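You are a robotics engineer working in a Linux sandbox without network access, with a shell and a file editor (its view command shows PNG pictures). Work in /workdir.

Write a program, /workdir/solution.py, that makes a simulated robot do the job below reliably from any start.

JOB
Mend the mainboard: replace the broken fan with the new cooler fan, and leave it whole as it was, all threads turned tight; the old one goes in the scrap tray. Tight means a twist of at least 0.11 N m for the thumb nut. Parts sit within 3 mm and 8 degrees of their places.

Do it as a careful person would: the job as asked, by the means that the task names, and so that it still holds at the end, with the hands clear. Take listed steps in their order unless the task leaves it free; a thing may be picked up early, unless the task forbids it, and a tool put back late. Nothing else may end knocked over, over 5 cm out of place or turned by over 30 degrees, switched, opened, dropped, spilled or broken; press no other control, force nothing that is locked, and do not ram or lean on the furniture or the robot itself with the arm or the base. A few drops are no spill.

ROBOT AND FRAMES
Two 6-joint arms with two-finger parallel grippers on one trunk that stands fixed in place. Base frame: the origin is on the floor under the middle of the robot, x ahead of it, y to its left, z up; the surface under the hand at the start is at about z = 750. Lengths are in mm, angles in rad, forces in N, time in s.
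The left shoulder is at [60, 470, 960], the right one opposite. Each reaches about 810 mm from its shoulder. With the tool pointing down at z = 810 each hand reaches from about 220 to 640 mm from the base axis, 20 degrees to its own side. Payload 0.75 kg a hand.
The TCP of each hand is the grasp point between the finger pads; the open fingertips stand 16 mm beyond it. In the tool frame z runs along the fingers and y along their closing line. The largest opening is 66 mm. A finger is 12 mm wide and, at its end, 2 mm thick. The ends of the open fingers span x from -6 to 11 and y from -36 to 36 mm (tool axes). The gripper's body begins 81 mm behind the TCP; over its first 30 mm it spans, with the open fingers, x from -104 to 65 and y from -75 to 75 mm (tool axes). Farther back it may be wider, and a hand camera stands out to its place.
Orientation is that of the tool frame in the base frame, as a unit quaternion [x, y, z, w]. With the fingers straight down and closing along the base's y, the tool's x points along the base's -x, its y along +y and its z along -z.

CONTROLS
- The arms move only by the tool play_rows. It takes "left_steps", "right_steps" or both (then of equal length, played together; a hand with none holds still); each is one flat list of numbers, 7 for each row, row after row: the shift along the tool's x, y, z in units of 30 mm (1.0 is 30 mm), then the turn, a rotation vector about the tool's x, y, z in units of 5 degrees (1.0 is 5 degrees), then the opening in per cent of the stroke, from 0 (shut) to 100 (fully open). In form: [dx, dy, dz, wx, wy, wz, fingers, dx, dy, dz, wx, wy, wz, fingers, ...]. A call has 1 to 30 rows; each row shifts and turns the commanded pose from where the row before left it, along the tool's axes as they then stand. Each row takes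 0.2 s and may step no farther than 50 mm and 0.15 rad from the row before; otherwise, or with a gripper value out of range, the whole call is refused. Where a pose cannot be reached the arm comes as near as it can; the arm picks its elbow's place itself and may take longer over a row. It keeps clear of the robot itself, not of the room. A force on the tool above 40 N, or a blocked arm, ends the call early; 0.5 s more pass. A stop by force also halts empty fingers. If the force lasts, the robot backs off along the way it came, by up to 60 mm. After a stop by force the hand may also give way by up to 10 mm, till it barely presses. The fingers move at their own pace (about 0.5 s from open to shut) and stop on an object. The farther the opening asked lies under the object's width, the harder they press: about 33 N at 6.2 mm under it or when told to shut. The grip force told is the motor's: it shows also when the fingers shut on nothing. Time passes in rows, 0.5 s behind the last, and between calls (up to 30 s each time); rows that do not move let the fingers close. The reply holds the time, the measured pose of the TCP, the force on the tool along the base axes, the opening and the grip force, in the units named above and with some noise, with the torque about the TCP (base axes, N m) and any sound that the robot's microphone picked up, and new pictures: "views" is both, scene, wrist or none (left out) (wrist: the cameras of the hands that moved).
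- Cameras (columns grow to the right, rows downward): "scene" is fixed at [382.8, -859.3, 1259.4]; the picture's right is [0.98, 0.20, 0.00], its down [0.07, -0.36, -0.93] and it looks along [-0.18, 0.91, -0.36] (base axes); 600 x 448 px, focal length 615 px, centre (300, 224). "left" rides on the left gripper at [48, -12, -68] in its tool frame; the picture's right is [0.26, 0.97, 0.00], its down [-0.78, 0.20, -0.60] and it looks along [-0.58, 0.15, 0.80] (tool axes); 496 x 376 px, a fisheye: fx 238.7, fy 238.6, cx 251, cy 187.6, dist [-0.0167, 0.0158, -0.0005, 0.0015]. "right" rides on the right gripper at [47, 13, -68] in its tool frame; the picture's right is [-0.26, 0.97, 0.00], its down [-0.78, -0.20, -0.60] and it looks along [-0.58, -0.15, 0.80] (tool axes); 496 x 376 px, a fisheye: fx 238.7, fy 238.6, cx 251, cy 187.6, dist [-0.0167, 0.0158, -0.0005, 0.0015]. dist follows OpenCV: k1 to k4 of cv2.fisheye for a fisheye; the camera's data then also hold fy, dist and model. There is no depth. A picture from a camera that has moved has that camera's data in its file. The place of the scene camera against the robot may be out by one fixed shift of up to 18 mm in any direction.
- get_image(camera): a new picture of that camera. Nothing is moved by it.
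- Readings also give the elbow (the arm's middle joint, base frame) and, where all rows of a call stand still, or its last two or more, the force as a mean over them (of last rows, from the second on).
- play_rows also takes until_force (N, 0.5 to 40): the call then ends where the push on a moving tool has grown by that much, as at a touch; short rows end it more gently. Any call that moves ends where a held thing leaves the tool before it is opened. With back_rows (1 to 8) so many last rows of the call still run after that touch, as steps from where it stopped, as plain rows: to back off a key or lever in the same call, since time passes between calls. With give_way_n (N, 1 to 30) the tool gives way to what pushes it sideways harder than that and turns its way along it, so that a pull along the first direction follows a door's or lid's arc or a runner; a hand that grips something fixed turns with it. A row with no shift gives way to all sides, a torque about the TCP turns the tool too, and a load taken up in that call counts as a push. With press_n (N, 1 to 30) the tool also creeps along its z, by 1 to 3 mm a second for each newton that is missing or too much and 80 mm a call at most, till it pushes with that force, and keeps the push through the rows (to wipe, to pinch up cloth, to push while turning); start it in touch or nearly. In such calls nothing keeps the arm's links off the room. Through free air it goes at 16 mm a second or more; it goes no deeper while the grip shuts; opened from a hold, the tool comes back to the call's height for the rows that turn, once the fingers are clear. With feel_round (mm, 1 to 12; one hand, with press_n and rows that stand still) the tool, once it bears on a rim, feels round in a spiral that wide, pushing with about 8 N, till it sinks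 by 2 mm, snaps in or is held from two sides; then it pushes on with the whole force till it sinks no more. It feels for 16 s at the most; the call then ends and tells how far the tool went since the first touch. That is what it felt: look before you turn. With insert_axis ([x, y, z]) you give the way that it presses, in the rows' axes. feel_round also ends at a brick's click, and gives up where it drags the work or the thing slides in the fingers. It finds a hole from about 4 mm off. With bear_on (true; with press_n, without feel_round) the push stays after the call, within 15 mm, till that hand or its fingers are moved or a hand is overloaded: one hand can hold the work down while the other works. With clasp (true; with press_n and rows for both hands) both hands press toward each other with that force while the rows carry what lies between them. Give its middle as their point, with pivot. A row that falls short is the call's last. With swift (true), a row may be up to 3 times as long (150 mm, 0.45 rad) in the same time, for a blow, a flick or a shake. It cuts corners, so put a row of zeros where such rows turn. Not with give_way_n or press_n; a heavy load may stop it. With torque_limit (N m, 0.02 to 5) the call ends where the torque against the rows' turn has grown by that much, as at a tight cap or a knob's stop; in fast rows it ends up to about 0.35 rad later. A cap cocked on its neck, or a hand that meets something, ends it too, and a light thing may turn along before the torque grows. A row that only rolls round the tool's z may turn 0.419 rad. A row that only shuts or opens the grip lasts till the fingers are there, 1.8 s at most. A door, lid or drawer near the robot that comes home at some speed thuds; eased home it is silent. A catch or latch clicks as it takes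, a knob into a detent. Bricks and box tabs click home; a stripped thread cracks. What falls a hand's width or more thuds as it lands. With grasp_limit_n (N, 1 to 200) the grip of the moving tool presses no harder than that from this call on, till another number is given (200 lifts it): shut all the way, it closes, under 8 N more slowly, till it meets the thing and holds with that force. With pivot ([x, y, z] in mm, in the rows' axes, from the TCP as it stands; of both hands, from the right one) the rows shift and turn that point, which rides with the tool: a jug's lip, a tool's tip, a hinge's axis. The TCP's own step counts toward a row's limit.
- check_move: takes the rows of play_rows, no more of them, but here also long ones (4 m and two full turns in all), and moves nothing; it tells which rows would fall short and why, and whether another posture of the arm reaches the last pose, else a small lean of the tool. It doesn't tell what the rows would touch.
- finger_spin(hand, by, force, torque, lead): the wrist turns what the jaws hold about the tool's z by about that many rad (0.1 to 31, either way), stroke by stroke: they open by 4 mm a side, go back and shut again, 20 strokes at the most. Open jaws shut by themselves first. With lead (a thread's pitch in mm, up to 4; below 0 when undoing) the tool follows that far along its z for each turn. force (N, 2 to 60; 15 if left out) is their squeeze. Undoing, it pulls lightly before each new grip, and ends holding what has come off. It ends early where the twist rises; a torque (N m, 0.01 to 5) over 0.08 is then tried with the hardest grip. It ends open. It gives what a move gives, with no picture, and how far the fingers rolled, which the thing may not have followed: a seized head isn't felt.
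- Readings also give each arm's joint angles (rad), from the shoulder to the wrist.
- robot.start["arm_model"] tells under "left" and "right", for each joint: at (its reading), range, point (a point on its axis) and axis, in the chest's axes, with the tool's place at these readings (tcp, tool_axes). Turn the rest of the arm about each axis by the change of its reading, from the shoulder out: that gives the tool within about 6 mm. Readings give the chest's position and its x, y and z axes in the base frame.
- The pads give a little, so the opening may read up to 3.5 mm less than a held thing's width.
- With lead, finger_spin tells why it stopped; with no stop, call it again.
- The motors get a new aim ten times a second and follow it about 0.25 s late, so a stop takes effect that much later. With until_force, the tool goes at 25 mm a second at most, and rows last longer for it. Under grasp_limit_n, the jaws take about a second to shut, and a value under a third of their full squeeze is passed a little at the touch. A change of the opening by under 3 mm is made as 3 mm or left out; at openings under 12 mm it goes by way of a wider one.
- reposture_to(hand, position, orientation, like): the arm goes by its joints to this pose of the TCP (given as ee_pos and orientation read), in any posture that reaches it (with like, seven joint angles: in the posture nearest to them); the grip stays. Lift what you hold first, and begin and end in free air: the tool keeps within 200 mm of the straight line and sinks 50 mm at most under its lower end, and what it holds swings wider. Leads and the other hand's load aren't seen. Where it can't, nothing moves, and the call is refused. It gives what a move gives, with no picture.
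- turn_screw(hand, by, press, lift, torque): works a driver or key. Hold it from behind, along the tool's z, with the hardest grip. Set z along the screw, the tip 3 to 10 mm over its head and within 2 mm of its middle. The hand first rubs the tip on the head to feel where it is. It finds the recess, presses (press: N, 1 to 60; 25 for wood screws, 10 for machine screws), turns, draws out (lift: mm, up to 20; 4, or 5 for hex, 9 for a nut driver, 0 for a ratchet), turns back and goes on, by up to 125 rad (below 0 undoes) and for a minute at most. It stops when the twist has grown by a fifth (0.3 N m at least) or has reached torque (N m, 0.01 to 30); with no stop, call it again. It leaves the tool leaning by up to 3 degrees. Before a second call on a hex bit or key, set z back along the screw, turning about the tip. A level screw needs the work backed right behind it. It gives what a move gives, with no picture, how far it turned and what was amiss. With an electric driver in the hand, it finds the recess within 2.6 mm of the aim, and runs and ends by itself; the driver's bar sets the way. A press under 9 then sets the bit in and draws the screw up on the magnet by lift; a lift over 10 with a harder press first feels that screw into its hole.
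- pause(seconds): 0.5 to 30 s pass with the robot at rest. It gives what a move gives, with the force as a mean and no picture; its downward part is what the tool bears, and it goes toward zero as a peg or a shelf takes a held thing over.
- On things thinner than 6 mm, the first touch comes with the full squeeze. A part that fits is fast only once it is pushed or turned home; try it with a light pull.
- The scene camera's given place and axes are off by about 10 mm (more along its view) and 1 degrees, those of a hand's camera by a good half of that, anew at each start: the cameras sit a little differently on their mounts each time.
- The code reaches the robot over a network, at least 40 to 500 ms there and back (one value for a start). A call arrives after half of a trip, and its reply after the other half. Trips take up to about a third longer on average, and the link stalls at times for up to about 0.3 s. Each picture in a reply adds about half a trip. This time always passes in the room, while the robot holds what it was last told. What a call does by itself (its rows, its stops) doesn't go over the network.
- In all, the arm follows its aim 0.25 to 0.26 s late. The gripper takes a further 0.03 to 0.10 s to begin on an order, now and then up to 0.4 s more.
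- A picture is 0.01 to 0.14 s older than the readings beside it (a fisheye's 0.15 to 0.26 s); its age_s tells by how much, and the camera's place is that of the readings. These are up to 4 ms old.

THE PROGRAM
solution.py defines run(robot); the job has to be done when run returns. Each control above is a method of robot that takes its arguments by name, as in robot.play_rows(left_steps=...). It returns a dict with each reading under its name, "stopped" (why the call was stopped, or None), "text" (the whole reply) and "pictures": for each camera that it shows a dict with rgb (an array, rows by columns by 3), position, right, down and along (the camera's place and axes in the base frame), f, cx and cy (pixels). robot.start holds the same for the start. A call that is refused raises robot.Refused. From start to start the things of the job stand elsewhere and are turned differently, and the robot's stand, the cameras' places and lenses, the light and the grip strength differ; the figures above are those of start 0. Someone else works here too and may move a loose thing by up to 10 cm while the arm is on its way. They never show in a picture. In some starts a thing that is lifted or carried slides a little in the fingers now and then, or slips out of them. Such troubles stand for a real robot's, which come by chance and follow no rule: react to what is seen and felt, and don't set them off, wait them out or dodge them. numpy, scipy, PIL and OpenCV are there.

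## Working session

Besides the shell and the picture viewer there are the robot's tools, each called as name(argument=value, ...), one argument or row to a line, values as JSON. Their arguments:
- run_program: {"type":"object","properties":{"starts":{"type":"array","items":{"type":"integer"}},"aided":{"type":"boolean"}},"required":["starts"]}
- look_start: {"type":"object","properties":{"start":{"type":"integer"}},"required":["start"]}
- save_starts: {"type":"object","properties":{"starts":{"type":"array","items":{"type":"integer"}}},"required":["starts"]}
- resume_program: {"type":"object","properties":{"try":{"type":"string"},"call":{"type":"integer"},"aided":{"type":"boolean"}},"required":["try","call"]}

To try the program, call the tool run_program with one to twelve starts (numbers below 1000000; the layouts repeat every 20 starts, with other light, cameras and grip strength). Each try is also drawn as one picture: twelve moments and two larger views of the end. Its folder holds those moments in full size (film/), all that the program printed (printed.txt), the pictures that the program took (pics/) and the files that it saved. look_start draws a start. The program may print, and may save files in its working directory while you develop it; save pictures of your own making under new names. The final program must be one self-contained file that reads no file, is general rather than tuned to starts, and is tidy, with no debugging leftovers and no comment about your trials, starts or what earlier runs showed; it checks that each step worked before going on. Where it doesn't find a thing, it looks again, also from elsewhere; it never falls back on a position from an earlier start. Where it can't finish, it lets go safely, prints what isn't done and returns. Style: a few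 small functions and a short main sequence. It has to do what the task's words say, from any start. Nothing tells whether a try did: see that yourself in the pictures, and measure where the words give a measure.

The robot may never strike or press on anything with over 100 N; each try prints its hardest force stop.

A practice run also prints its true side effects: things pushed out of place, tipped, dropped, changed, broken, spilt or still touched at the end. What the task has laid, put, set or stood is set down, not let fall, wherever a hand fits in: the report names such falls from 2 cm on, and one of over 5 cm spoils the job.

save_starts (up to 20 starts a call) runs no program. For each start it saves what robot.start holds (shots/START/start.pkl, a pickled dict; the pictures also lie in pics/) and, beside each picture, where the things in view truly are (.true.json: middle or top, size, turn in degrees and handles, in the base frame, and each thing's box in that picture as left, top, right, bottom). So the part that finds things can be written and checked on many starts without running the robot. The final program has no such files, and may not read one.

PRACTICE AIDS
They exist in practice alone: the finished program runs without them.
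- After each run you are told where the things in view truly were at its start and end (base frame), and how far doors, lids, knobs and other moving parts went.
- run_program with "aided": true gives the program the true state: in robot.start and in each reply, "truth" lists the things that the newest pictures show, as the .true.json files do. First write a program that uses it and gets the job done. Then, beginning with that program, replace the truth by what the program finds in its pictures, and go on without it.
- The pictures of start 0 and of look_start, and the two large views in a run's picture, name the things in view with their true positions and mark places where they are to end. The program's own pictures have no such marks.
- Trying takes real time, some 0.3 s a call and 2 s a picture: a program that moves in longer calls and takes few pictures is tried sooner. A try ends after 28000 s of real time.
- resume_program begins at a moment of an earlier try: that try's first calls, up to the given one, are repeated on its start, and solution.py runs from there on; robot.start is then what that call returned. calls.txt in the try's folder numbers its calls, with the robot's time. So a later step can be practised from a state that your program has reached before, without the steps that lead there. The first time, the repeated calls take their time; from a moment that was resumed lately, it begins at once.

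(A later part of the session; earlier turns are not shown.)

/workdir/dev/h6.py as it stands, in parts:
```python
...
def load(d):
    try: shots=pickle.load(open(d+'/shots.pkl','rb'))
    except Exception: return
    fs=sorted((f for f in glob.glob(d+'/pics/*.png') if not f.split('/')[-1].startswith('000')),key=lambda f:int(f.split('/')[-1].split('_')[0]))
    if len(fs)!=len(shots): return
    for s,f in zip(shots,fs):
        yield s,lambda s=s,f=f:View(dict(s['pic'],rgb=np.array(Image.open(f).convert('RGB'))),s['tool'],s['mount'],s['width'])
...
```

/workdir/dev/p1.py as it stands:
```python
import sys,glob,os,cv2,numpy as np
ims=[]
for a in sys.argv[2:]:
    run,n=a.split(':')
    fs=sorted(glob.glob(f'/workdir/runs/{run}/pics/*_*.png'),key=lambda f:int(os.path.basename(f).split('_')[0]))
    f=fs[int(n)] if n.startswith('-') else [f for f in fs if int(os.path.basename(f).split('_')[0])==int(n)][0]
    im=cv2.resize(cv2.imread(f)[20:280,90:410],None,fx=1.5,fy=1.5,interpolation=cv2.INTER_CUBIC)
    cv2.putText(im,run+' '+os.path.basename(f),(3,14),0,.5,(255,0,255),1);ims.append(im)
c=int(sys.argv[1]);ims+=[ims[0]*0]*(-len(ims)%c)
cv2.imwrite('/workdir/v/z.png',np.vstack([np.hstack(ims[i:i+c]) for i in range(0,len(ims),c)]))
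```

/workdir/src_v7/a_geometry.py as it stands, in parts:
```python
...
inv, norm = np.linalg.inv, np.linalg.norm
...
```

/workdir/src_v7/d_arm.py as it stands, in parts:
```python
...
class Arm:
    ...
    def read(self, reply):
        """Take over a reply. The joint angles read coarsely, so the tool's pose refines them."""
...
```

run_program(
  starts=[100,101,102,103,104,105,106,107,108,109,110,111],
  aided=false,
)

```text
start 100: the program ran to its end; ended at 1623 s after 1065 calls; force stops 1, the hardest at 40 N; side effects: none; picture: runs/062_start100/film.png
truly, at the start (base frame, mm): mainboard middle [288.0, -144.0, 805.0], turned -90.0 degrees; cooler fan middle [345.0, 142.0, 757.0], turned -86.0 degrees; air duct middle [288.0, -144.0, 820.0], turned -90.0 degrees; dust filter middle [288.0, -144.0, 831.0], turned -90.0 degrees; fan grille middle [288.0, -144.0, 840.0], turned -90.0 degrees; brass spacer middle [268.0, -124.0, 849.0], turned -90.0 degrees; brass spacer middle [308.0, -164.0, 849.0], turned -90.0 degrees; thumb nut middle [268.0, -124.0, 860.0], turned -90.0 degrees; thumb nut middle [308.0, -164.0, 860.0], turned -90.0 degrees; broken fan middle [288.0, -144.0, 805.0], turned -90.0 degrees; scrap top [265.0, 242.0, 754.0], turned 133.0 degrees; cross screwdriver middle [435.0, -455.0, 765.0], turned -86.0 degrees; usb stick middle [500.0, -470.0, 754.0], turned -80.0 degrees; dock erase button middle [559.0, -475.0, 777.0], slid to -0.0 (shut 0.0, open 2.0); dock test button middle [559.0, -430.0, 777.0], slid to -0.0 (shut 0.0, open 2.0); dock clone button middle [559.0, -385.0, 777.0], slid to -0.0 (shut 0.0, open 2.0)
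truly, at the end (base frame, mm): mainboard middle [284.0, -146.0, 805.0], turned -88.0 degrees; cooler fan middle [285.0, -147.0, 805.0], turned -88.0 degrees; air duct middle [285.0, -147.0, 820.0], turned -88.0 degrees; dust filter middle [284.0, -147.0, 831.0], turned -88.0 degrees; fan grille middle [284.0, -147.0, 840.0], turned -88.0 degrees; brass spacer middle [264.0, -128.0, 849.0], turned -85.0 degrees; brass spacer middle [305.0, -166.0, 849.0], turned -96.0 degrees; thumb nut middle [264.0, -127.0, 860.0], turned 103.0 degrees; thumb nut middle [305.0, -166.0, 860.0], turned 121.0 degrees; broken fan middle [265.0, 244.0, 761.0], turned -88.0 degrees; scrap top [265.0, 243.0, 754.0], turned 133.0 degrees; scrap tray middle [265.0, 243.0, 765.0], turned 133.0 degrees; cross screwdriver middle [435.0, -455.0, 765.0], turned -86.0 degrees; usb stick middle [500.0, -470.0, 754.0], turned -80.0 degrees; memory module middle [440.0, -669.0, 752.0], turned 2.0 degrees; dock erase button middle [559.0, -475.0, 777.0], slid to -0.0 (shut 0.0, open 2.0)
truly, parts that move: dock erase button slides from 0 (shut) to 2 (open) mm: -0 at the start, -0 to -0 on the way, -0 at the end; dock test button slides from 0 (shut) to 2 (open) mm: -0 at the start, -0 to -0 on the way, -0 at the end; dock clone button slides from 0 (shut) to 2 (open) mm: -0 at the start, -0 to -0 on the way, -0 at the end
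Mishap: stopped in row 2 (right hand): the force on the tool passed its limit at 40 N (the readings are from after the stop); the commanded pose is now the measured one.
The fan is replaced and both thumb nuts are tight.

start 101: the program ran to its end; ended at 1699 s after 1148 calls; force stops 0; side effects: none; picture: runs/062_start101/film.png
truly, at the start (base frame, mm): mainboard middle [326.0, -135.0, 805.0], turned -95.0 degrees; cooler fan middle [387.0, 30.0, 757.0], turned -86.0 degrees; air duct middle [326.0, -135.0, 820.0], turned -95.0 degrees; dust filter middle [326.0, -135.0, 831.0], turned -95.0 degrees; fan grille middle [326.0, -135.0, 840.0], turned -95.0 degrees; brass spacer middle [308.0, -113.0, 849.0], turned -95.0 degrees; brass spacer middle [344.0, -157.0, 849.0], turned -95.0 degrees; thumb nut middle [308.0, -113.0, 860.0], turned -95.0 degrees; thumb nut middle [344.0, -157.0, 860.0], turned -95.0 degrees; broken fan middle [326.0, -135.0, 805.0], turned -95.0 degrees; scrap top [340.0, 185.0, 754.0], turned -92.0 degrees; scrap tray middle [340.0, 185.0, 765.0], turned -92.0 degrees; hard drive middle [542.0, -395.0, 760.0], turned -89.0 degrees; hard drive middle [543.0, -266.0, 760.0], turned -91.0 degrees; label print button middle [705.0, -320.0, 822.0], slid to -0.0 (shut 0.0, open 2.0); dock clone button middle [609.0, -485.0, 777.0], slid to -0.0 (shut 0.0, open 2.0)
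truly, at the end (base frame, mm): mainboard middle [322.0, -139.0, 805.0], turned -95.0 degrees; cooler fan middle [321.0, -139.0, 805.0], turned -95.0 degrees; air duct middle [322.0, -139.0, 820.0], turned -95.0 degrees; dust filter middle [322.0, -139.0, 831.0], turned -95.0 degrees; fan grille middle [322.0, -139.0, 840.0], turned -95.0 degrees; brass spacer middle [304.0, -118.0, 849.0], turned -93.0 degrees; brass spacer middle [340.0, -160.0, 849.0], turned -98.0 degrees; thumb nut middle [304.0, -117.0, 860.0], turned 100.0 degrees; thumb nut middle [340.0, -161.0, 860.0], turned 114.0 degrees; broken fan middle [340.0, 181.0, 761.0], turned -96.0 degrees; scrap top [340.0, 185.0, 754.0], turned -92.0 degrees; cross screwdriver middle [485.0, -555.0, 765.0], turned -86.0 degrees; scrap tray middle [340.0, 185.0, 765.0], turned -92.0 degrees; hard drive middle [542.0, -395.0, 760.0], turned -89.0 degrees; usb stick middle [550.0, -570.0, 754.0], turned -80.0 degrees; dock clone button middle [609.0, -485.0, 777.0], slid to -0.0 (shut 0.0, open 2.0)
truly, parts that move: label print button slides from 0 (shut) to 2 (open) mm: -0 at the start, -0 to -0 on the way, -0 at the end; dock clone button slides from 0 (shut) to 2 (open) mm: -0 at the start, -0 to -0 on the way, -0 at the end; dock test button slides from 0 (shut) to 2 (open) mm: -0 at the start, -0 to -0 on the way, -0 at the end; dock erase button slides from 0 (shut) to 2 (open) mm: -0 at the start, -0 to -0 on the way, -0 at the end
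The fan is replaced and both thumb nuts are tight.

start 102: the program ran to its end; ended at 1638 s after 1161 calls; force stops 0; side effects: none; picture: runs/062_start102/film.png
truly, at the start (base frame, mm): mainboard middle [394.0, -153.0, 805.0], turned -89.0 degrees; cooler fan middle [399.0, 84.0, 757.0], turned -80.0 degrees; air duct middle [394.0, -153.0, 820.0], turned -89.0 degrees; dust filter middle [394.0, -153.0, 831.0], turned -89.0 degrees; fan grille middle [394.0, -153.0, 840.0], turned -89.0 degrees; brass spacer middle [373.0, -134.0, 849.0], turned -89.0 degrees; brass spacer middle [414.0, -173.0, 849.0], turned -89.0 degrees; thumb nut middle [373.0, -134.0, 860.0], turned -89.0 degrees; thumb nut middle [414.0, -173.0, 860.0], turned -89.0 degrees; broken fan middle [394.0, -153.0, 805.0], turned -89.0 degrees; scrap top [403.0, 200.0, 754.0], turned -158.0 degrees; scrap tray middle [403.0, 200.0, 765.0], turned -158.0 degrees; hard drive middle [592.0, -85.0, 760.0], turned -89.0 degrees; hard drive middle [593.0, -216.0, 760.0], turned -91.0 degrees; patch lead middle [603.0, 109.0, 753.0]; hard drive middle [592.0, -345.0, 760.0], turned -89.0 degrees
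truly, at the end (base frame, mm): mainboard middle [393.0, -155.0, 805.0], turned -89.0 degrees; cooler fan middle [393.0, -155.0, 805.0], turned -89.0 degrees; air duct middle [393.0, -155.0, 820.0], turned -89.0 degrees; dust filter middle [393.0, -155.0, 831.0], turned -89.0 degrees; fan grille middle [393.0, -154.0, 840.0], turned -89.0 degrees; brass spacer middle [373.0, -135.0, 849.0], turned -88.0 degrees; brass spacer middle [413.0, -174.0, 849.0], turned -89.0 degrees; thumb nut middle [373.0, -135.0, 860.0], turned 104.0 degrees; thumb nut middle [413.0, -174.0, 860.0], turned 167.0 degrees; broken fan middle [404.0, 196.0, 761.0], turned -89.0 degrees; scrap top [403.0, 200.0, 754.0], turned -158.0 degrees; cross screwdriver middle [535.0, -505.0, 765.0], turned -86.0 degrees; scrap tray middle [403.0, 200.0, 765.0], turned -158.0 degrees; usb stick middle [600.0, -520.0, 754.0], turned -80.0 degrees; hard drive middle [592.0, -345.0, 760.0], turned -89.0 degrees; dock test button middle [659.0, -480.0, 777.0], slid to -0.0 (shut 0.0, open 2.0)
truly, parts that move: dock test button slides from 0 (shut) to 2 (open) mm: -0 at the start, -0 to -0 on the way, -0 at the end; dock clone button slides from 0 (shut) to 2 (open) mm: -0 at the start, -0 to -0 on the way, -0 at the end; dock erase button slides from 0 (shut) to 2 (open) mm: -0 at the start, -0 to -0 on the way, -0 at the end; label print button slides from 0 (shut) to 2 (open) mm: -0 at the start, -0 to -0 on the way, -0 at the end
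Mishap: the broken fan is not where it was.
The fan is replaced and both thumb nuts are tight.

start 103: the program ran to its end; ended at 1749 s after 957 calls; force stops 0; side effects: none; picture: runs/062_start103/film.png
truly, at the start (base frame, mm): mainboard middle [293.0, -142.0, 805.0], turned -86.0 degrees; cooler fan middle [351.0, 83.0, 757.0], turned -87.0 degrees; air duct middle [293.0, -142.0, 820.0], turned -86.0 degrees; dust filter middle [293.0, -142.0, 831.0], turned -86.0 degrees; fan grille middle [293.0, -142.0, 840.0], turned -86.0 degrees; brass spacer middle [272.0, -123.0, 849.0], turned -86.0 degrees; brass spacer middle [315.0, -161.0, 849.0], turned -86.0 degrees; thumb nut middle [272.0, -123.0, 860.0], turned -86.0 degrees; thumb nut middle [315.0, -161.0, 860.0], turned -86.0 degrees; broken fan middle [293.0, -142.0, 805.0], turned -86.0 degrees; scrap top [290.0, 235.0, 754.0], turned -92.0 degrees; hard drive middle [492.0, -345.0, 760.0], turned -89.0 degrees; hard drive middle [493.0, -216.0, 760.0], turned -91.0 degrees; cross screwdriver middle [435.0, -505.0, 765.0], turned -86.0 degrees; dock clone button middle [559.0, -435.0, 777.0], slid to -0.0 (shut 0.0, open 2.0); label print button middle [655.0, -270.0, 822.0], slid to -0.0 (shut 0.0, open 2.0)
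truly, at the end (base frame, mm): mainboard middle [293.0, -142.0, 805.0], turned -86.0 degrees; cooler fan middle [293.0, -143.0, 805.0], turned -86.0 degrees; air duct middle [293.0, -142.0, 820.0], turned -86.0 degrees; dust filter middle [293.0, -142.0, 831.0], turned -86.0 degrees; fan grille middle [293.0, -142.0, 840.0], turned -86.0 degrees; brass spacer middle [272.0, -124.0, 849.0], turned -91.0 degrees; brass spacer middle [314.0, -161.0, 849.0], turned -96.0 degrees; thumb nut middle [272.0, -124.0, 860.0], turned 168.0 degrees; thumb nut middle [314.0, -161.0, 860.0], turned -168.0 degrees; broken fan middle [291.0, 234.0, 761.0], turned -86.0 degrees; scrap top [290.0, 235.0, 754.0], turned -92.0 degrees; cross screwdriver middle [435.0, -505.0, 765.0], turned -86.0 degrees; scrap tray middle [290.0, 235.0, 765.0], turned -92.0 degrees; usb stick middle [500.0, -520.0, 754.0], turned -80.0 degrees; dock test button middle [559.0, -480.0, 777.0], slid to -0.0 (shut 0.0, open 2.0); dock erase button middle [559.0, -525.0, 777.0], slid to -0.0 (shut 0.0, open 2.0)
truly, parts that move: dock clone button slides from 0 (shut) to 2 (open) mm: -0 at the start, -0 to -0 on the way, -0 at the end; label print button slides from 0 (shut) to 2 (open) mm: -0 at the start, -0 to -0 on the way, -0 at the end; dock test button slides from 0 (shut) to 2 (open) mm: -0 at the start, -0 to -0 on the way, -0 at the end; dock erase button slides from 0 (shut) to 2 (open) mm: -0 at the start, -0 to -0 on the way, -0 at the end
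The fan is replaced and both thumb nuts are tight.

start 104: the program ran to its end; ended at 1769 s after 1001 calls; force stops 0; side effects: none; picture: runs/062_start104/film.png
truly, at the start (base frame, mm): mainboard middle [326.0, -158.0, 805.0], turned -108.0 degrees; cooler fan middle [397.0, 113.0, 757.0], turned -87.0 degrees; air duct middle [326.0, -158.0, 820.0], turned -108.0 degrees; dust filter middle [326.0, -158.0, 831.0], turned -108.0 degrees; fan grille middle [326.0, -158.0, 840.0], turned -108.0 degrees; brass spacer middle [313.0, -133.0, 849.0], turned -108.0 degrees; brass spacer middle [339.0, -184.0, 849.0], turned -108.0 degrees; thumb nut middle [313.0, -133.0, 860.0], turned -108.0 degrees; thumb nut middle [339.0, -184.0, 860.0], turned -108.0 degrees; broken fan middle [326.0, -158.0, 805.0], turned -108.0 degrees; scrap top [316.0, 245.0, 754.0], turned 124.0 degrees; hard drive middle [542.0, -35.0, 760.0], turned -89.0 degrees; scrap tray middle [316.0, 245.0, 765.0], turned 124.0 degrees; patch lead middle [553.0, 159.0, 753.0]; cross screwdriver middle [485.0, -455.0, 765.0], turned -86.0 degrees; right patch plug middle [618.0, 60.0, 757.0], turned -90.0 degrees
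truly, at the end (base frame, mm): mainboard middle [324.0, -160.0, 805.0], turned -108.0 degrees; cooler fan middle [324.0, -160.0, 805.0], turned -107.0 degrees; air duct middle [324.0, -160.0, 820.0], turned -107.0 degrees; dust filter middle [324.0, -160.0, 831.0], turned -108.0 degrees; fan grille middle [324.0, -160.0, 840.0], turned -108.0 degrees; brass spacer middle [310.0, -135.0, 849.0], turned -109.0 degrees; brass spacer middle [337.0, -185.0, 849.0], turned -108.0 degrees; thumb nut middle [311.0, -135.0, 860.0], turned 78.0 degrees; thumb nut middle [337.0, -185.0, 860.0], turned 136.0 degrees; broken fan middle [317.0, 251.0, 761.0], turned -107.0 degrees; scrap top [318.0, 251.0, 754.0], turned 124.0 degrees; scrap tray middle [318.0, 251.0, 765.0], turned 124.0 degrees; cross screwdriver middle [485.0, -455.0, 765.0], turned -86.0 degrees; usb stick middle [550.0, -470.0, 754.0], turned -80.0 degrees; memory module middle [490.0, -670.0, 752.0], turned 2.0 degrees; dock erase button middle [609.0, -475.0, 777.0], slid to -0.0 (shut 0.0, open 2.0)
truly, parts that move: dock clone button slides from 0 (shut) to 2 (open) mm: -0 at the start, -0 to -0 on the way, -0 at the end; dock erase button slides from 0 (shut) to 2 (open) mm: -0 at the start, -0 to -0 on the way, -0 at the end; dock test button slides from 0 (shut) to 2 (open) mm: -0 at the start, -0 to -0 on the way, -0 at the end
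The fan is replaced and both thumb nuts are tight.

start 105: the program ran to its end; ended at 1772 s after 943 calls; force stops 0; side effects: none; picture: runs/062_start105/film.png
truly, at the start (base frame, mm): mainboard middle [396.0, -343.0, 805.0], turned -96.0 degrees; cooler fan middle [406.0, -118.0, 757.0], turned -76.0 degrees; air duct middle [396.0, -343.0, 820.0], turned -96.0 degrees; dust filter middle [396.0, -343.0, 831.0], turned -96.0 degrees; fan grille middle [396.0, -343.0, 840.0], turned -96.0 degrees; brass spacer middle [378.0, -321.0, 849.0], turned -96.0 degrees; brass spacer middle [413.0, -365.0, 849.0], turned -96.0 degrees; thumb nut middle [378.0, -321.0, 860.0], turned -96.0 degrees; thumb nut middle [413.0, -365.0, 860.0], turned -96.0 degrees; broken fan middle [396.0, -343.0, 805.0], turned -96.0 degrees; scrap top [413.0, 64.0, 754.0], turned 71.0 degrees; scrap tray middle [413.0, 64.0, 765.0], turned 71.0 degrees; case screw middle [572.0, 123.0, 768.0], turned 10.0 degrees; patch lead middle [602.0, -41.0, 753.0]; hard drive middle [592.0, -495.0, 760.0], turned -89.0 degrees; cross screwdriver middle [535.0, -655.0, 765.0], turned -86.0 degrees
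truly, at the end (base frame, mm): mainboard middle [394.0, -343.0, 805.0], turned -96.0 degrees; cooler fan middle [394.0, -342.0, 805.0], turned -96.0 degrees; air duct middle [394.0, -342.0, 820.0], turned -96.0 degrees; dust filter middle [394.0, -343.0, 831.0], turned -96.0 degrees; fan grille middle [394.0, -343.0, 840.0], turned -96.0 degrees; brass spacer middle [376.0, -321.0, 849.0], turned -96.0 degrees; brass spacer middle [411.0, -365.0, 849.0], turned -89.0 degrees; thumb nut middle [376.0, -321.0, 860.0], turned 126.0 degrees; thumb nut middle [412.0, -365.0, 860.0], turned 131.0 degrees; broken fan middle [414.0, 61.0, 761.0], turned -97.0 degrees; scrap top [413.0, 64.0, 754.0], turned 71.0 degrees; cross screwdriver middle [535.0, -655.0, 765.0], turned -86.0 degrees; hard drive middle [592.0, -495.0, 760.0], turned -89.0 degrees; hard drive middle [593.0, -366.0, 760.0], turned -91.0 degrees; scrap tray middle [413.0, 64.0, 765.0], turned 71.0 degrees; usb stick middle [600.0, -670.0, 754.0], turned -80.0 degrees
truly, parts that move: dock clone button slides from 0 (shut) to 2 (open) mm: -0 at the start, -0 to -0 on the way, -0 at the end; label print button slides from 0 (shut) to 2 (open) mm: -0 at the start, -0 to -0 on the way, -0 at the end; dock test button slides from 0 (shut) to 2 (open) mm: -0 at the start, -0 to -0 on the way, -0 at the end; dock erase button slides from 0 (shut) to 2 (open) mm: -0 at the start, -0 to -0 on the way, -0 at the end
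The fan is replaced and both thumb nuts are tight.

start 106: the program ran to its end; ended at 1713 s after 1041 calls; force stops 0; side effects: none; picture: runs/062_start106/film.png
truly, at the start (base frame, mm): mainboard middle [381.0, -109.0, 805.0], turned -76.0 degrees; cooler fan middle [427.0, 89.0, 757.0], turned -80.0 degrees; air duct middle [381.0, -109.0, 820.0], turned -76.0 degrees; dust filter middle [381.0, -109.0, 831.0], turned -76.0 degrees; fan grille middle [381.0, -109.0, 840.0], turned -76.0 degrees; brass spacer middle [357.0, -94.0, 849.0], turned -76.0 degrees; brass spacer middle [405.0, -124.0, 849.0], turned -76.0 degrees; thumb nut middle [357.0, -94.0, 860.0], turned -76.0 degrees; thumb nut middle [405.0, -124.0, 860.0], turned -76.0 degrees; broken fan middle [381.0, -109.0, 805.0], turned -76.0 degrees; scrap top [432.0, 186.0, 754.0], turned 82.0 degrees; scrap tray middle [432.0, 186.0, 765.0], turned 82.0 degrees; hard drive middle [593.0, -216.0, 760.0], turned -91.0 degrees; hard drive middle [592.0, -345.0, 760.0], turned -89.0 degrees; patch lead middle [603.0, 109.0, 753.0]; hard drive middle [592.0, -85.0, 760.0], turned -89.0 degrees
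truly, at the end (base frame, mm): mainboard middle [379.0, -110.0, 805.0], turned -76.0 degrees; cooler fan middle [378.0, -110.0, 805.0], turned -76.0 degrees; air duct middle [378.0, -110.0, 820.0], turned -76.0 degrees; dust filter middle [378.0, -111.0, 831.0], turned -76.0 degrees; fan grille middle [378.0, -111.0, 840.0], turned -76.0 degrees; brass spacer middle [354.0, -96.0, 849.0], turned -76.0 degrees; brass spacer middle [403.0, -125.0, 849.0], turned -76.0 degrees; thumb nut middle [354.0, -96.0, 860.0], turned -160.0 degrees; thumb nut middle [403.0, -125.0, 860.0], turned -167.0 degrees; broken fan middle [435.0, 182.0, 761.0], turned -76.0 degrees; scrap top [432.0, 187.0, 754.0], turned 83.0 degrees; cross screwdriver middle [535.0, -505.0, 765.0], turned -86.0 degrees; scrap tray middle [432.0, 187.0, 765.0], turned 83.0 degrees; usb stick middle [600.0, -520.0, 754.0], turned -80.0 degrees; hard drive middle [592.0, -345.0, 760.0], turned -89.0 degrees; memory module middle [540.0, -720.0, 752.0], turned 2.0 degrees
truly, parts that move: dock clone button slides from 0 (shut) to 2 (open) mm: -0 at the start, -0 to -0 on the way, -0 at the end; dock test button slides from 0 (shut) to 2 (open) mm: -0 at the start, -0 to -0 on the way, -0 at the end
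The fan is replaced and both thumb nuts are tight.

start 107: the program ran to its end; ended at 1585 s after 940 calls; force stops 0; side effects: none; picture: runs/062_start107/film.png
truly, at the start (base frame, mm): mainboard middle [325.0, -176.0, 805.0], turned -83.0 degrees; cooler fan middle [367.0, 8.0, 757.0], turned -79.0 degrees; air duct middle [325.0, -176.0, 820.0], turned -83.0 degrees; dust filter middle [325.0, -176.0, 831.0], turned -83.0 degrees; fan grille middle [325.0, -176.0, 840.0], turned -83.0 degrees; brass spacer middle [303.0, -158.0, 849.0], turned -83.0 degrees; brass spacer middle [348.0, -193.0, 849.0], turned -83.0 degrees; thumb nut middle [303.0, -158.0, 860.0], turned -83.0 degrees; thumb nut middle [348.0, -193.0, 860.0], turned -83.0 degrees; broken fan middle [325.0, -176.0, 805.0], turned -83.0 degrees; scrap top [340.0, 135.0, 754.0], turned -92.0 degrees; scrap tray middle [340.0, 135.0, 765.0], turned -92.0 degrees; hard drive middle [542.0, -445.0, 760.0], turned -89.0 degrees; hard drive middle [543.0, -316.0, 760.0], turned -91.0 degrees; patch lead middle [552.0, 9.0, 753.0]; case screw middle [522.0, 173.0, 768.0], turned 10.0 degrees
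truly, at the end (base frame, mm): mainboard middle [324.0, -176.0, 805.0], turned -82.0 degrees; cooler fan middle [324.0, -176.0, 805.0], turned -82.0 degrees; air duct middle [324.0, -176.0, 820.0], turned -82.0 degrees; dust filter middle [324.0, -176.0, 831.0], turned -82.0 degrees; fan grille middle [324.0, -176.0, 840.0], turned -82.0 degrees; brass spacer middle [302.0, -159.0, 849.0], turned -83.0 degrees; brass spacer middle [346.0, -193.0, 849.0], turned -81.0 degrees; thumb nut middle [346.0, -193.0, 860.0], turned 147.0 degrees; broken fan middle [340.0, 138.0, 761.0], turned -82.0 degrees; scrap top [339.0, 140.0, 754.0], turned -92.0 degrees; cross screwdriver middle [485.0, -605.0, 765.0], turned -86.0 degrees; scrap tray middle [339.0, 140.0, 765.0], turned -92.0 degrees; hard drive middle [542.0, -445.0, 760.0], turned -89.0 degrees; usb stick middle [550.0, -620.0, 754.0], turned -80.0 degrees; dock clone button middle [609.0, -535.0, 777.0], slid to -0.0 (shut 0.0, open 2.0); dock test button middle [609.0, -580.0, 777.0], slid to -0.0 (shut 0.0, open 2.0)
truly, parts that move: dock clone button slides from 0 (shut) to 2 (open) mm: -0 at the start, -0 to -0 on the way, -0 at the end; dock test button slides from 0 (shut) to 2 (open) mm: -0 at the start, -0 to -0 on the way, -0 at the end; label print button slides from 0 (shut) to 2 (open) mm: -0 at the start, -0 to -0 on the way, -0 at the end; dock erase button slides from 0 (shut) to 2 (open) mm: -0 at the start, -0 to -0 on the way, -0 at the end
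The fan is replaced and both thumb nuts are tight.

start 108: the program ran to its end; ended at 1540 s after 993 calls; force stops 0; side effects: none; picture: runs/062_start108/film.png
truly, at the start (base frame, mm): mainboard middle [322.0, -256.0, 805.0], turned -107.0 degrees; cooler fan middle [370.0, 5.0, 757.0], turned -82.0 degrees; air duct middle [322.0, -256.0, 820.0], turned -107.0 degrees; dust filter middle [322.0, -256.0, 831.0], turned -107.0 degrees; fan grille middle [322.0, -256.0, 840.0], turned -107.0 degrees; brass spacer middle [308.0, -231.0, 849.0], turned -107.0 degrees; brass spacer middle [335.0, -281.0, 849.0], turned -107.0 degrees; thumb nut middle [308.0, -231.0, 860.0], turned -107.0 degrees; thumb nut middle [335.0, -281.0, 860.0], turned -107.0 degrees; broken fan middle [322.0, -256.0, 805.0], turned -107.0 degrees; scrap top [352.0, 93.0, 754.0], turned -167.0 degrees; hard drive middle [543.0, -316.0, 760.0], turned -91.0 degrees; case screw middle [550.0, 205.0, 768.0], turned -70.0 degrees; computer side cover middle [730.0, 670.0, 905.0], turned -87.0 degrees; paper ball middle [638.0, 262.0, 768.0]; hard drive middle [542.0, -445.0, 760.0], turned -89.0 degrees
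truly, at the end (base frame, mm): mainboard middle [319.0, -258.0, 805.0], turned -106.0 degrees; cooler fan middle [319.0, -258.0, 805.0], turned -106.0 degrees; air duct middle [319.0, -258.0, 820.0], turned -106.0 degrees; dust filter middle [320.0, -258.0, 831.0], turned -106.0 degrees; fan grille middle [320.0, -258.0, 840.0], turned -106.0 degrees; brass spacer middle [306.0, -233.0, 849.0], turned -91.0 degrees; brass spacer middle [333.0, -283.0, 849.0], turned -105.0 degrees; thumb nut middle [306.0, -233.0, 860.0], turned 83.0 degrees; thumb nut middle [333.0, -283.0, 860.0], turned 167.0 degrees; broken fan middle [358.0, 101.0, 761.0], turned -107.0 degrees; scrap top [350.0, 99.0, 754.0], turned -168.0 degrees; cross screwdriver middle [485.0, -605.0, 765.0], turned -86.0 degrees; hard drive middle [542.0, -445.0, 760.0], turned -89.0 degrees; scrap tray middle [350.0, 99.0, 765.0], turned -168.0 degrees; usb stick middle [550.0, -620.0, 754.0], turned -80.0 degrees; dock clone button middle [609.0, -535.0, 777.0], slid to -0.0 (shut 0.0, open 2.0)
truly, parts that move: dock clone button slides from 0 (shut) to 2 (open) mm: -0 at the start, -0 to -0 on the way, -0 at the end; dock test button slides from 0 (shut) to 2 (open) mm: -0 at the start, -0 to -0 on the way, -0 at the end; dock erase button slides from 0 (shut) to 2 (open) mm: -0 at the start, -0 to -0 on the way, -0 at the end
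The fan is replaced and both thumb nuts are tight.

start 109: the program ran to its end; ended at 1609 s after 1085 calls; force stops 0; side effects: none; picture: runs/062_start109/film.png
truly, at the start (base frame, mm): mainboard middle [385.0, -126.0, 805.0], turned -96.0 degrees; cooler fan middle [420.0, 58.0, 757.0], turned -85.0 degrees; air duct middle [385.0, -126.0, 820.0], turned -96.0 degrees; dust filter middle [385.0, -126.0, 831.0], turned -96.0 degrees; fan grille middle [385.0, -126.0, 840.0], turned -96.0 degrees; brass spacer middle [367.0, -104.0, 849.0], turned -96.0 degrees; brass spacer middle [403.0, -148.0, 849.0], turned -96.0 degrees; thumb nut middle [367.0, -104.0, 860.0], turned -96.0 degrees; thumb nut middle [403.0, -148.0, 860.0], turned -96.0 degrees; broken fan middle [385.0, -126.0, 805.0], turned -96.0 degrees; scrap top [390.0, 235.0, 754.0], turned -92.0 degrees; scrap tray middle [390.0, 235.0, 765.0], turned -92.0 degrees; hard drive middle [593.0, -216.0, 760.0], turned -91.0 degrees; hard drive middle [592.0, -345.0, 760.0], turned -89.0 degrees; hard drive middle [592.0, -85.0, 760.0], turned -89.0 degrees; patch lead middle [603.0, 109.0, 753.0]
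truly, at the end (base frame, mm): mainboard middle [384.0, -126.0, 805.0], turned -96.0 degrees; cooler fan middle [384.0, -126.0, 805.0], turned -96.0 degrees; air duct middle [384.0, -126.0, 820.0], turned -96.0 degrees; dust filter middle [384.0, -127.0, 831.0], turned -96.0 degrees; fan grille middle [384.0, -127.0, 840.0], turned -96.0 degrees; brass spacer middle [366.0, -105.0, 849.0], turned -96.0 degrees; brass spacer middle [401.0, -148.0, 849.0], turned -94.0 degrees; thumb nut middle [366.0, -104.0, 860.0], turned 170.0 degrees; thumb nut middle [401.0, -148.0, 860.0], turned 174.0 degrees; broken fan middle [393.0, 230.0, 761.0], turned -96.0 degrees; scrap top [390.0, 235.0, 754.0], turned -92.0 degrees; scrap tray middle [390.0, 235.0, 765.0], turned -92.0 degrees; cross screwdriver middle [535.0, -505.0, 765.0], turned -86.0 degrees; usb stick middle [600.0, -520.0, 754.0], turned -80.0 degrees; memory module middle [540.0, -720.0, 752.0], turned 2.0 degrees; dock erase button middle [659.0, -525.0, 777.0], slid to -0.0 (shut 0.0, open 2.0)
truly, parts that move: dock test button slides from 0 (shut) to 2 (open) mm: -0 at the start, -0 to -0 on the way, -0 at the end; dock clone button slides from 0 (shut) to 2 (open) mm: -0 at the start, -0 to -0 on the way, -0 at the end; label print button slides from 0 (shut) to 2 (open) mm: -0 at the start, -0 to -0 on the way, -0 at the end; dock erase button slides from 0 (shut) to 2 (open) mm: -0 at the start, -0 to -0 on the way, -0 at the end
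The fan is replaced and both thumb nuts are tight.

start 110: the program ran to its end; ended at 1642 s after 1074 calls; force stops 0; side effects: none; picture: runs/062_start110/film.png
truly, at the start (base frame, mm): mainboard middle [450.0, -266.0, 805.0], turned -88.0 degrees; cooler fan middle [504.0, -41.0, 757.0], turned -83.0 degrees; air duct middle [450.0, -266.0, 820.0], turned -88.0 degrees; dust filter middle [450.0, -266.0, 831.0], turned -88.0 degrees; fan grille middle [450.0, -266.0, 840.0], turned -88.0 degrees; brass spacer middle [429.0, -247.0, 849.0], turned -88.0 degrees; brass spacer middle [471.0, -285.0, 849.0], turned -88.0 degrees; thumb nut middle [429.0, -247.0, 860.0], turned -88.0 degrees; thumb nut middle [471.0, -285.0, 860.0], turned -88.0 degrees; broken fan middle [450.0, -266.0, 805.0], turned -88.0 degrees; scrap top [440.0, 135.0, 754.0], turned -92.0 degrees; scrap tray middle [440.0, 135.0, 765.0], turned -92.0 degrees
truly, at the end (base frame, mm): mainboard middle [447.0, -265.0, 805.0], turned -89.0 degrees; cooler fan middle [447.0, -265.0, 805.0], turned -89.0 degrees; air duct middle [447.0, -265.0, 820.0], turned -89.0 degrees; dust filter middle [448.0, -265.0, 831.0], turned -89.0 degrees; fan grille middle [448.0, -265.0, 840.0], turned -89.0 degrees; brass spacer middle [427.0, -245.0, 849.0], turned -89.0 degrees; brass spacer middle [468.0, -284.0, 849.0], turned -83.0 degrees; thumb nut middle [427.0, -246.0, 860.0], turned 151.0 degrees; thumb nut middle [468.0, -285.0, 860.0], turned -167.0 degrees; broken fan middle [444.0, 134.0, 761.0], turned -89.0 degrees; scrap top [440.0, 135.0, 754.0], turned -92.0 degrees; scrap tray middle [440.0, 135.0, 765.0], turned -92.0 degrees; cross screwdriver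 middle [585.0, -605.0, 765.0], turned -86.0 degrees; hard drive middle [642.0, -445.0, 760.0], turned -89.0 degrees; usb stick middle [650.0, -620.0, 754.0], turned -80.0 degrees; hard drive middle [643.0, -316.0, 760.0], turned -91.0 degrees
truly, parts that move: dock clone button slides from 0 (shut) to 2 (open) mm: -0 at the start, -0 to -0 on the way, -0 at the end; label print button slides from 0 (shut) to 2 (open) mm: -0 at the start, -0 to -0 on the way, -0 at the end; dock erase button slides from 0 (shut) to 2 (open) mm: -0 at the start, -0 to -0 on the way, -0 at the end; dock test button slides from 0 (shut) to 2 (open) mm: -0 at the start, -0 to -0 on the way, -0 at the end
The fan is replaced and both thumb nuts are tight.

start 111: the program ran to its end; ended at 1620 s after 1024 calls; force stops 0; side effects: none; picture: runs/062_start111/film.png
truly, at the start (base frame, mm): mainboard middle [328.0, -119.0, 805.0], turned -81.0 degrees; cooler fan middle [363.0, 71.0, 757.0], turned -81.0 degrees; air duct middle [328.0, -119.0, 820.0], turned -81.0 degrees; dust filter middle [328.0, -119.0, 831.0], turned -81.0 degrees; fan grille middle [328.0, -119.0, 840.0], turned -81.0 degrees; brass spacer middle [305.0, -103.0, 849.0], turned -81.0 degrees; brass spacer middle [351.0, -136.0, 849.0], turned -81.0 degrees; thumb nut middle [305.0, -103.0, 860.0], turned -81.0 degrees; thumb nut middle [351.0, -136.0, 860.0], turned -81.0 degrees; broken fan middle [328.0, -119.0, 805.0], turned -81.0 degrees; scrap top [340.0, 185.0, 754.0], turned -92.0 degrees; scrap tray middle [340.0, 185.0, 765.0], turned -92.0 degrees; patch lead middle [552.0, 59.0, 753.0]; hard drive middle [542.0, -135.0, 760.0], turned -88.0 degrees; left patch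 plug middle [618.0, 60.0, 757.0], turned -90.0 degrees; steel parts dish middle [540.0, 235.0, 771.0], turned -90.0 degrees
truly, at the end (base frame, mm): mainboard middle [327.0, -121.0, 805.0], turned -81.0 degrees; cooler fan middle [327.0, -121.0, 805.0], turned -81.0 degrees; air duct middle [327.0, -121.0, 820.0], turned -81.0 degrees; dust filter middle [327.0, -121.0, 831.0], turned -81.0 degrees; fan grille middle [327.0, -121.0, 840.0], turned -81.0 degrees; brass spacer middle [349.0, -137.0, 849.0], turned -88.0 degrees; broken fan middle [341.0, 180.0, 761.0], turned -80.0 degrees; scrap top [340.0, 185.0, 754.0], turned -92.0 degrees; cross screwdriver middle [485.0, -555.0, 765.0], turned -86.0 degrees; scrap tray middle [340.0, 185.0, 765.0], turned -92.0 degrees; usb stick middle [550.0, -570.0, 754.0], turned -80.0 degrees; hard drive middle [542.0, -395.0, 760.0], turned -89.0 degrees; dock clone button middle [609.0, -485.0, 777.0], slid to -0.0 (shut 0.0, open 2.0); dock test button middle [609.0, -530.0, 777.0], slid to -0.0 (shut 0.0, open 2.0); dock erase button middle [609.0, -575.0, 777.0], slid to -0.0 (shut 0.0, open 2.0); hard drive middle [543.0, -266.0, 760.0], turned -91.0 degrees
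truly, parts that move: dock clone button slides from 0 (shut) to 2 (open) mm: -0 at the start, -0 to -0 on the way, -0 at the end; dock test button slides from 0 (shut) to 2 (open) mm: -0 at the start, -0 to -0 on the way, -0 at the end; label print button slides from 0 (shut) to 2 (open) mm: -0 at the start, -0 to -0 on the way, -0 at the end; dock erase button slides from 0 (shut) to 2 (open) mm: -0 at the start, -0 to -0 on the way, -0 at the end
The fan is replaced and both thumb nuts are tight.
```

```bash
cd /workdir && cmp solution.py dev/final_e.py && echo same; python3 - <<'E'
import glob,os,cv2,numpy as np
ims=[]
for n in (107,111):
    fs=sorted(glob.glob(f'/workdir/runs/062_start{n}/pics/*_right.png'),key=lambda f:int(os.path.basename(f).split('_')[0]))
    im=cv2.resize(cv2.imread(fs[-1])[20:280,90:410],None,fx=2,fy=2,interpolation=cv2.INTER_CUBIC)
    cv2.putText(im,f'{n} '+os.path.basename(fs[-1]),(3,14),0,.5,(255,0,255),1)
    f=sorted(glob.glob(f'/workdir/runs/062_start{n}/film/*.png'))[-1]
    sc=cv2.resize(cv2.imread(f),(640,478))
    ims.append(np.vstack([im,sc]))
cv2.imwrite('/workdir/v/z.png',np.hstack(ims))
E
grep -n -i "stop\|force" runs/062_start100/calls.txt | head; ls runs/062_start100
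```

```text
same
calls.txt
film
film.png
pics
printed.txt
solution.py
```

View /workdir/v/z.png

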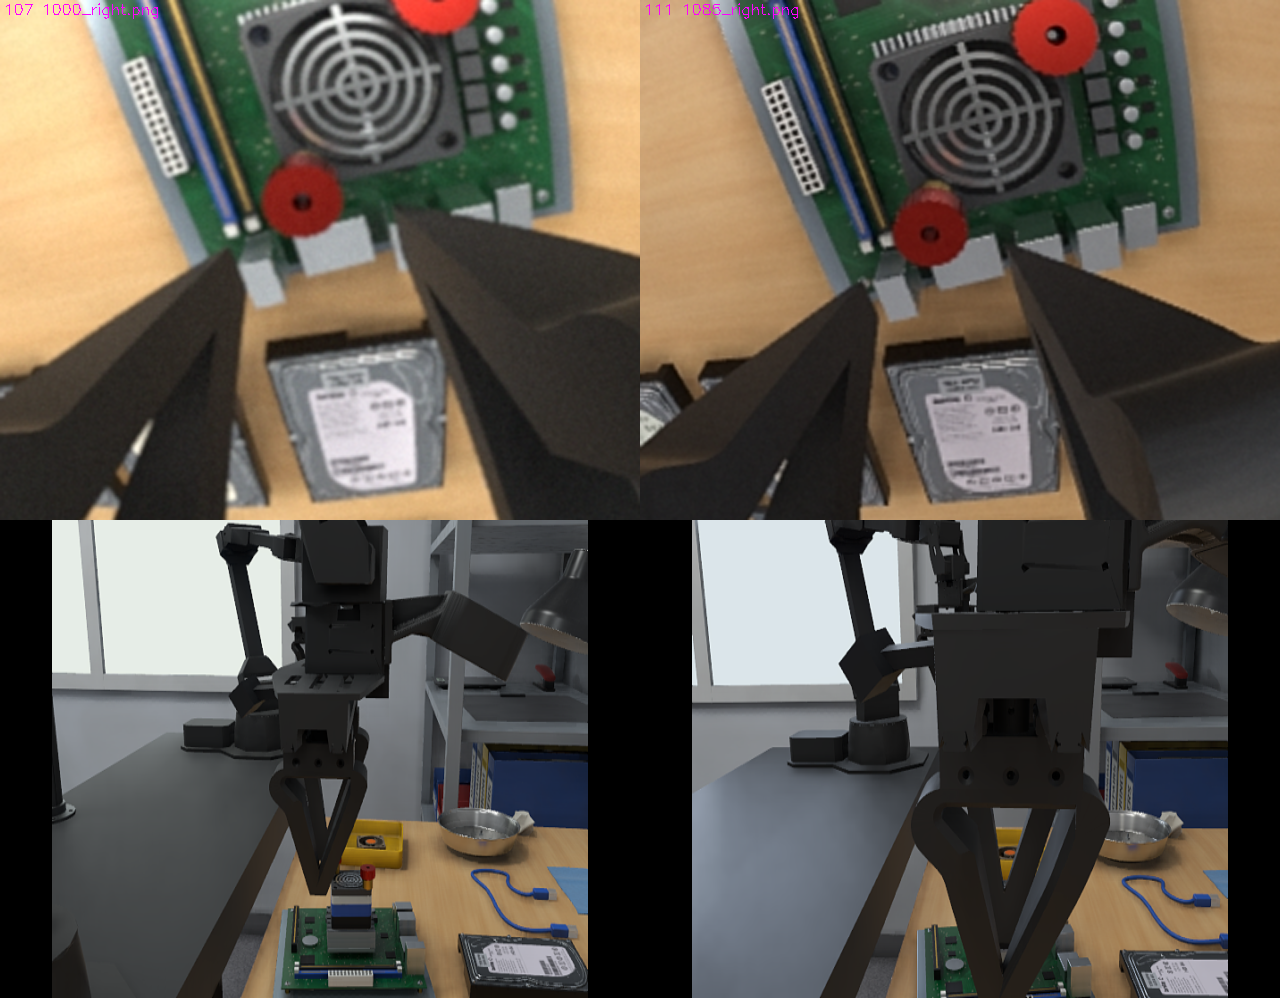

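```bash
cd /workdir && python3 - <<'E'
import glob,os,json,numpy as np
for n in (100,102):
    fs=sorted(glob.glob(f'/workdir/runs/062_start{n}/pics/*_*.json'),key=lambda f:int(os.path.basename(f).split('_')[0]))
    rows=[(os.path.basename(f)[:-5],np.round(json.load(open(f))['position'])) for f in fs]
    r0=[r for r in rows if r[0].endswith('right') and not r[0].startswith('000')][0]
    for i,r in enumerate(rows):
        if i>5 and r[0].endswith('right') and np.linalg.norm(r[1]-r0[1])<45 and int(r[0].split('_')[0])>60:
            print(n,'recover near',[(a,b.tolist()) for a,b in rows[i-4:i+4]])
E
```

```text
100 recover near [('767_right', [246.0, -133.0, 952.0]), ('789_right', [245.0, -132.0, 977.0]), ('792_right', [254.0, -355.0, 915.0]), ('794_right', [252.0, -357.0, 870.0]), ('802_right', [316.0, -189.0, 1088.0]), ('806_right', [251.0, -356.0, 914.0]), ('808_right', [252.0, -358.0, 869.0]), ('812_right', [253.0, -353.0, 871.0])]
102 recover near [('502_right', [268.0, 2.0, 877.0]), ('516_right', [268.0, 4.0, 878.0]), ('522_left', [260.0, -11.0, 911.0]), ('524_left', [262.0, -12.0, 868.0]), ('531_right', [308.0, -194.0, 1096.0]), ('535_left', [319.0, -11.0, 910.0]), ('537_left', [318.0, -9.0, 868.0]), ('542_left', [318.0, -7.0, 864.0])]
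```

```bash
cd /workdir && python3 dev/p1.py 3 062_start100:792 062_start100:794 062_start100:802 062_start100:806 062_start100:808 062_start100:812 062_start102:516 062_start102:522 062_start102:524; python3 - <<'E'
import json,glob,os
fs=sorted(glob.glob('/workdir/runs/062_start100/pics/*.png'),key=lambda f:int(os.path.basename(f).split('_')[0]))
print(len([f for f in fs if int(os.path.basename(f).split('_')[0])<=794]))
print(open('/workdir/runs/062_start100/pics/794_right.json').read()[:600])
E
sed -n 735,765p runs/062_start100/calls.txt
```

```text
124
{"position": [252.2, -357.2, 870.1], "right": [0.3514, 0.9362, 0.003], "down": [0.765, -0.289, 0.5756], "along": [0.5397, -0.2, -0.8178], "f": 238.7, "cx": 251.0, "cy": 187.6, "fy": 238.6, "dist": [-0.0167, 0.0158, -0.0005, 0.0015], "model": "fisheye", "age_s": 0.193}
735 1141.5 s play_rows
736 1143.2 s play_rows
737 1144.2 s play_rows
738 1145.3 s play_rows
739 1146.5 s play_rows
740 1148.1 s play_rows
741 1153.7 s play_rows
742 1157.8 s play_rows
743 1158.6 s play_rows
744 1162.9 s play_rows
745 1164.3 s play_rows
746 1165.1 s play_rows
747 1166.4 s play_rows
748 1167.2 s play_rows
749 1168.9 s play_rows
750 1170.1 s play_rows
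751 1171.7 s play_rows
752 1172.5 s play_rows
753 1174.4 s play_rows
754 1179.0 s play_rows
755 1179.8 s play_rows
756 1181.6 s play_rows
757 1182.6 s play_rows
758 1183.6 s play_rows
759 1184.6 s play_rows
760 1185.6 s play_rows
761 1186.6 s play_rows
762 1187.4 s play_rows
763 1188.5 s play_rows
764 1189.5 s play_rows
765 1190.5 s play_rows
```

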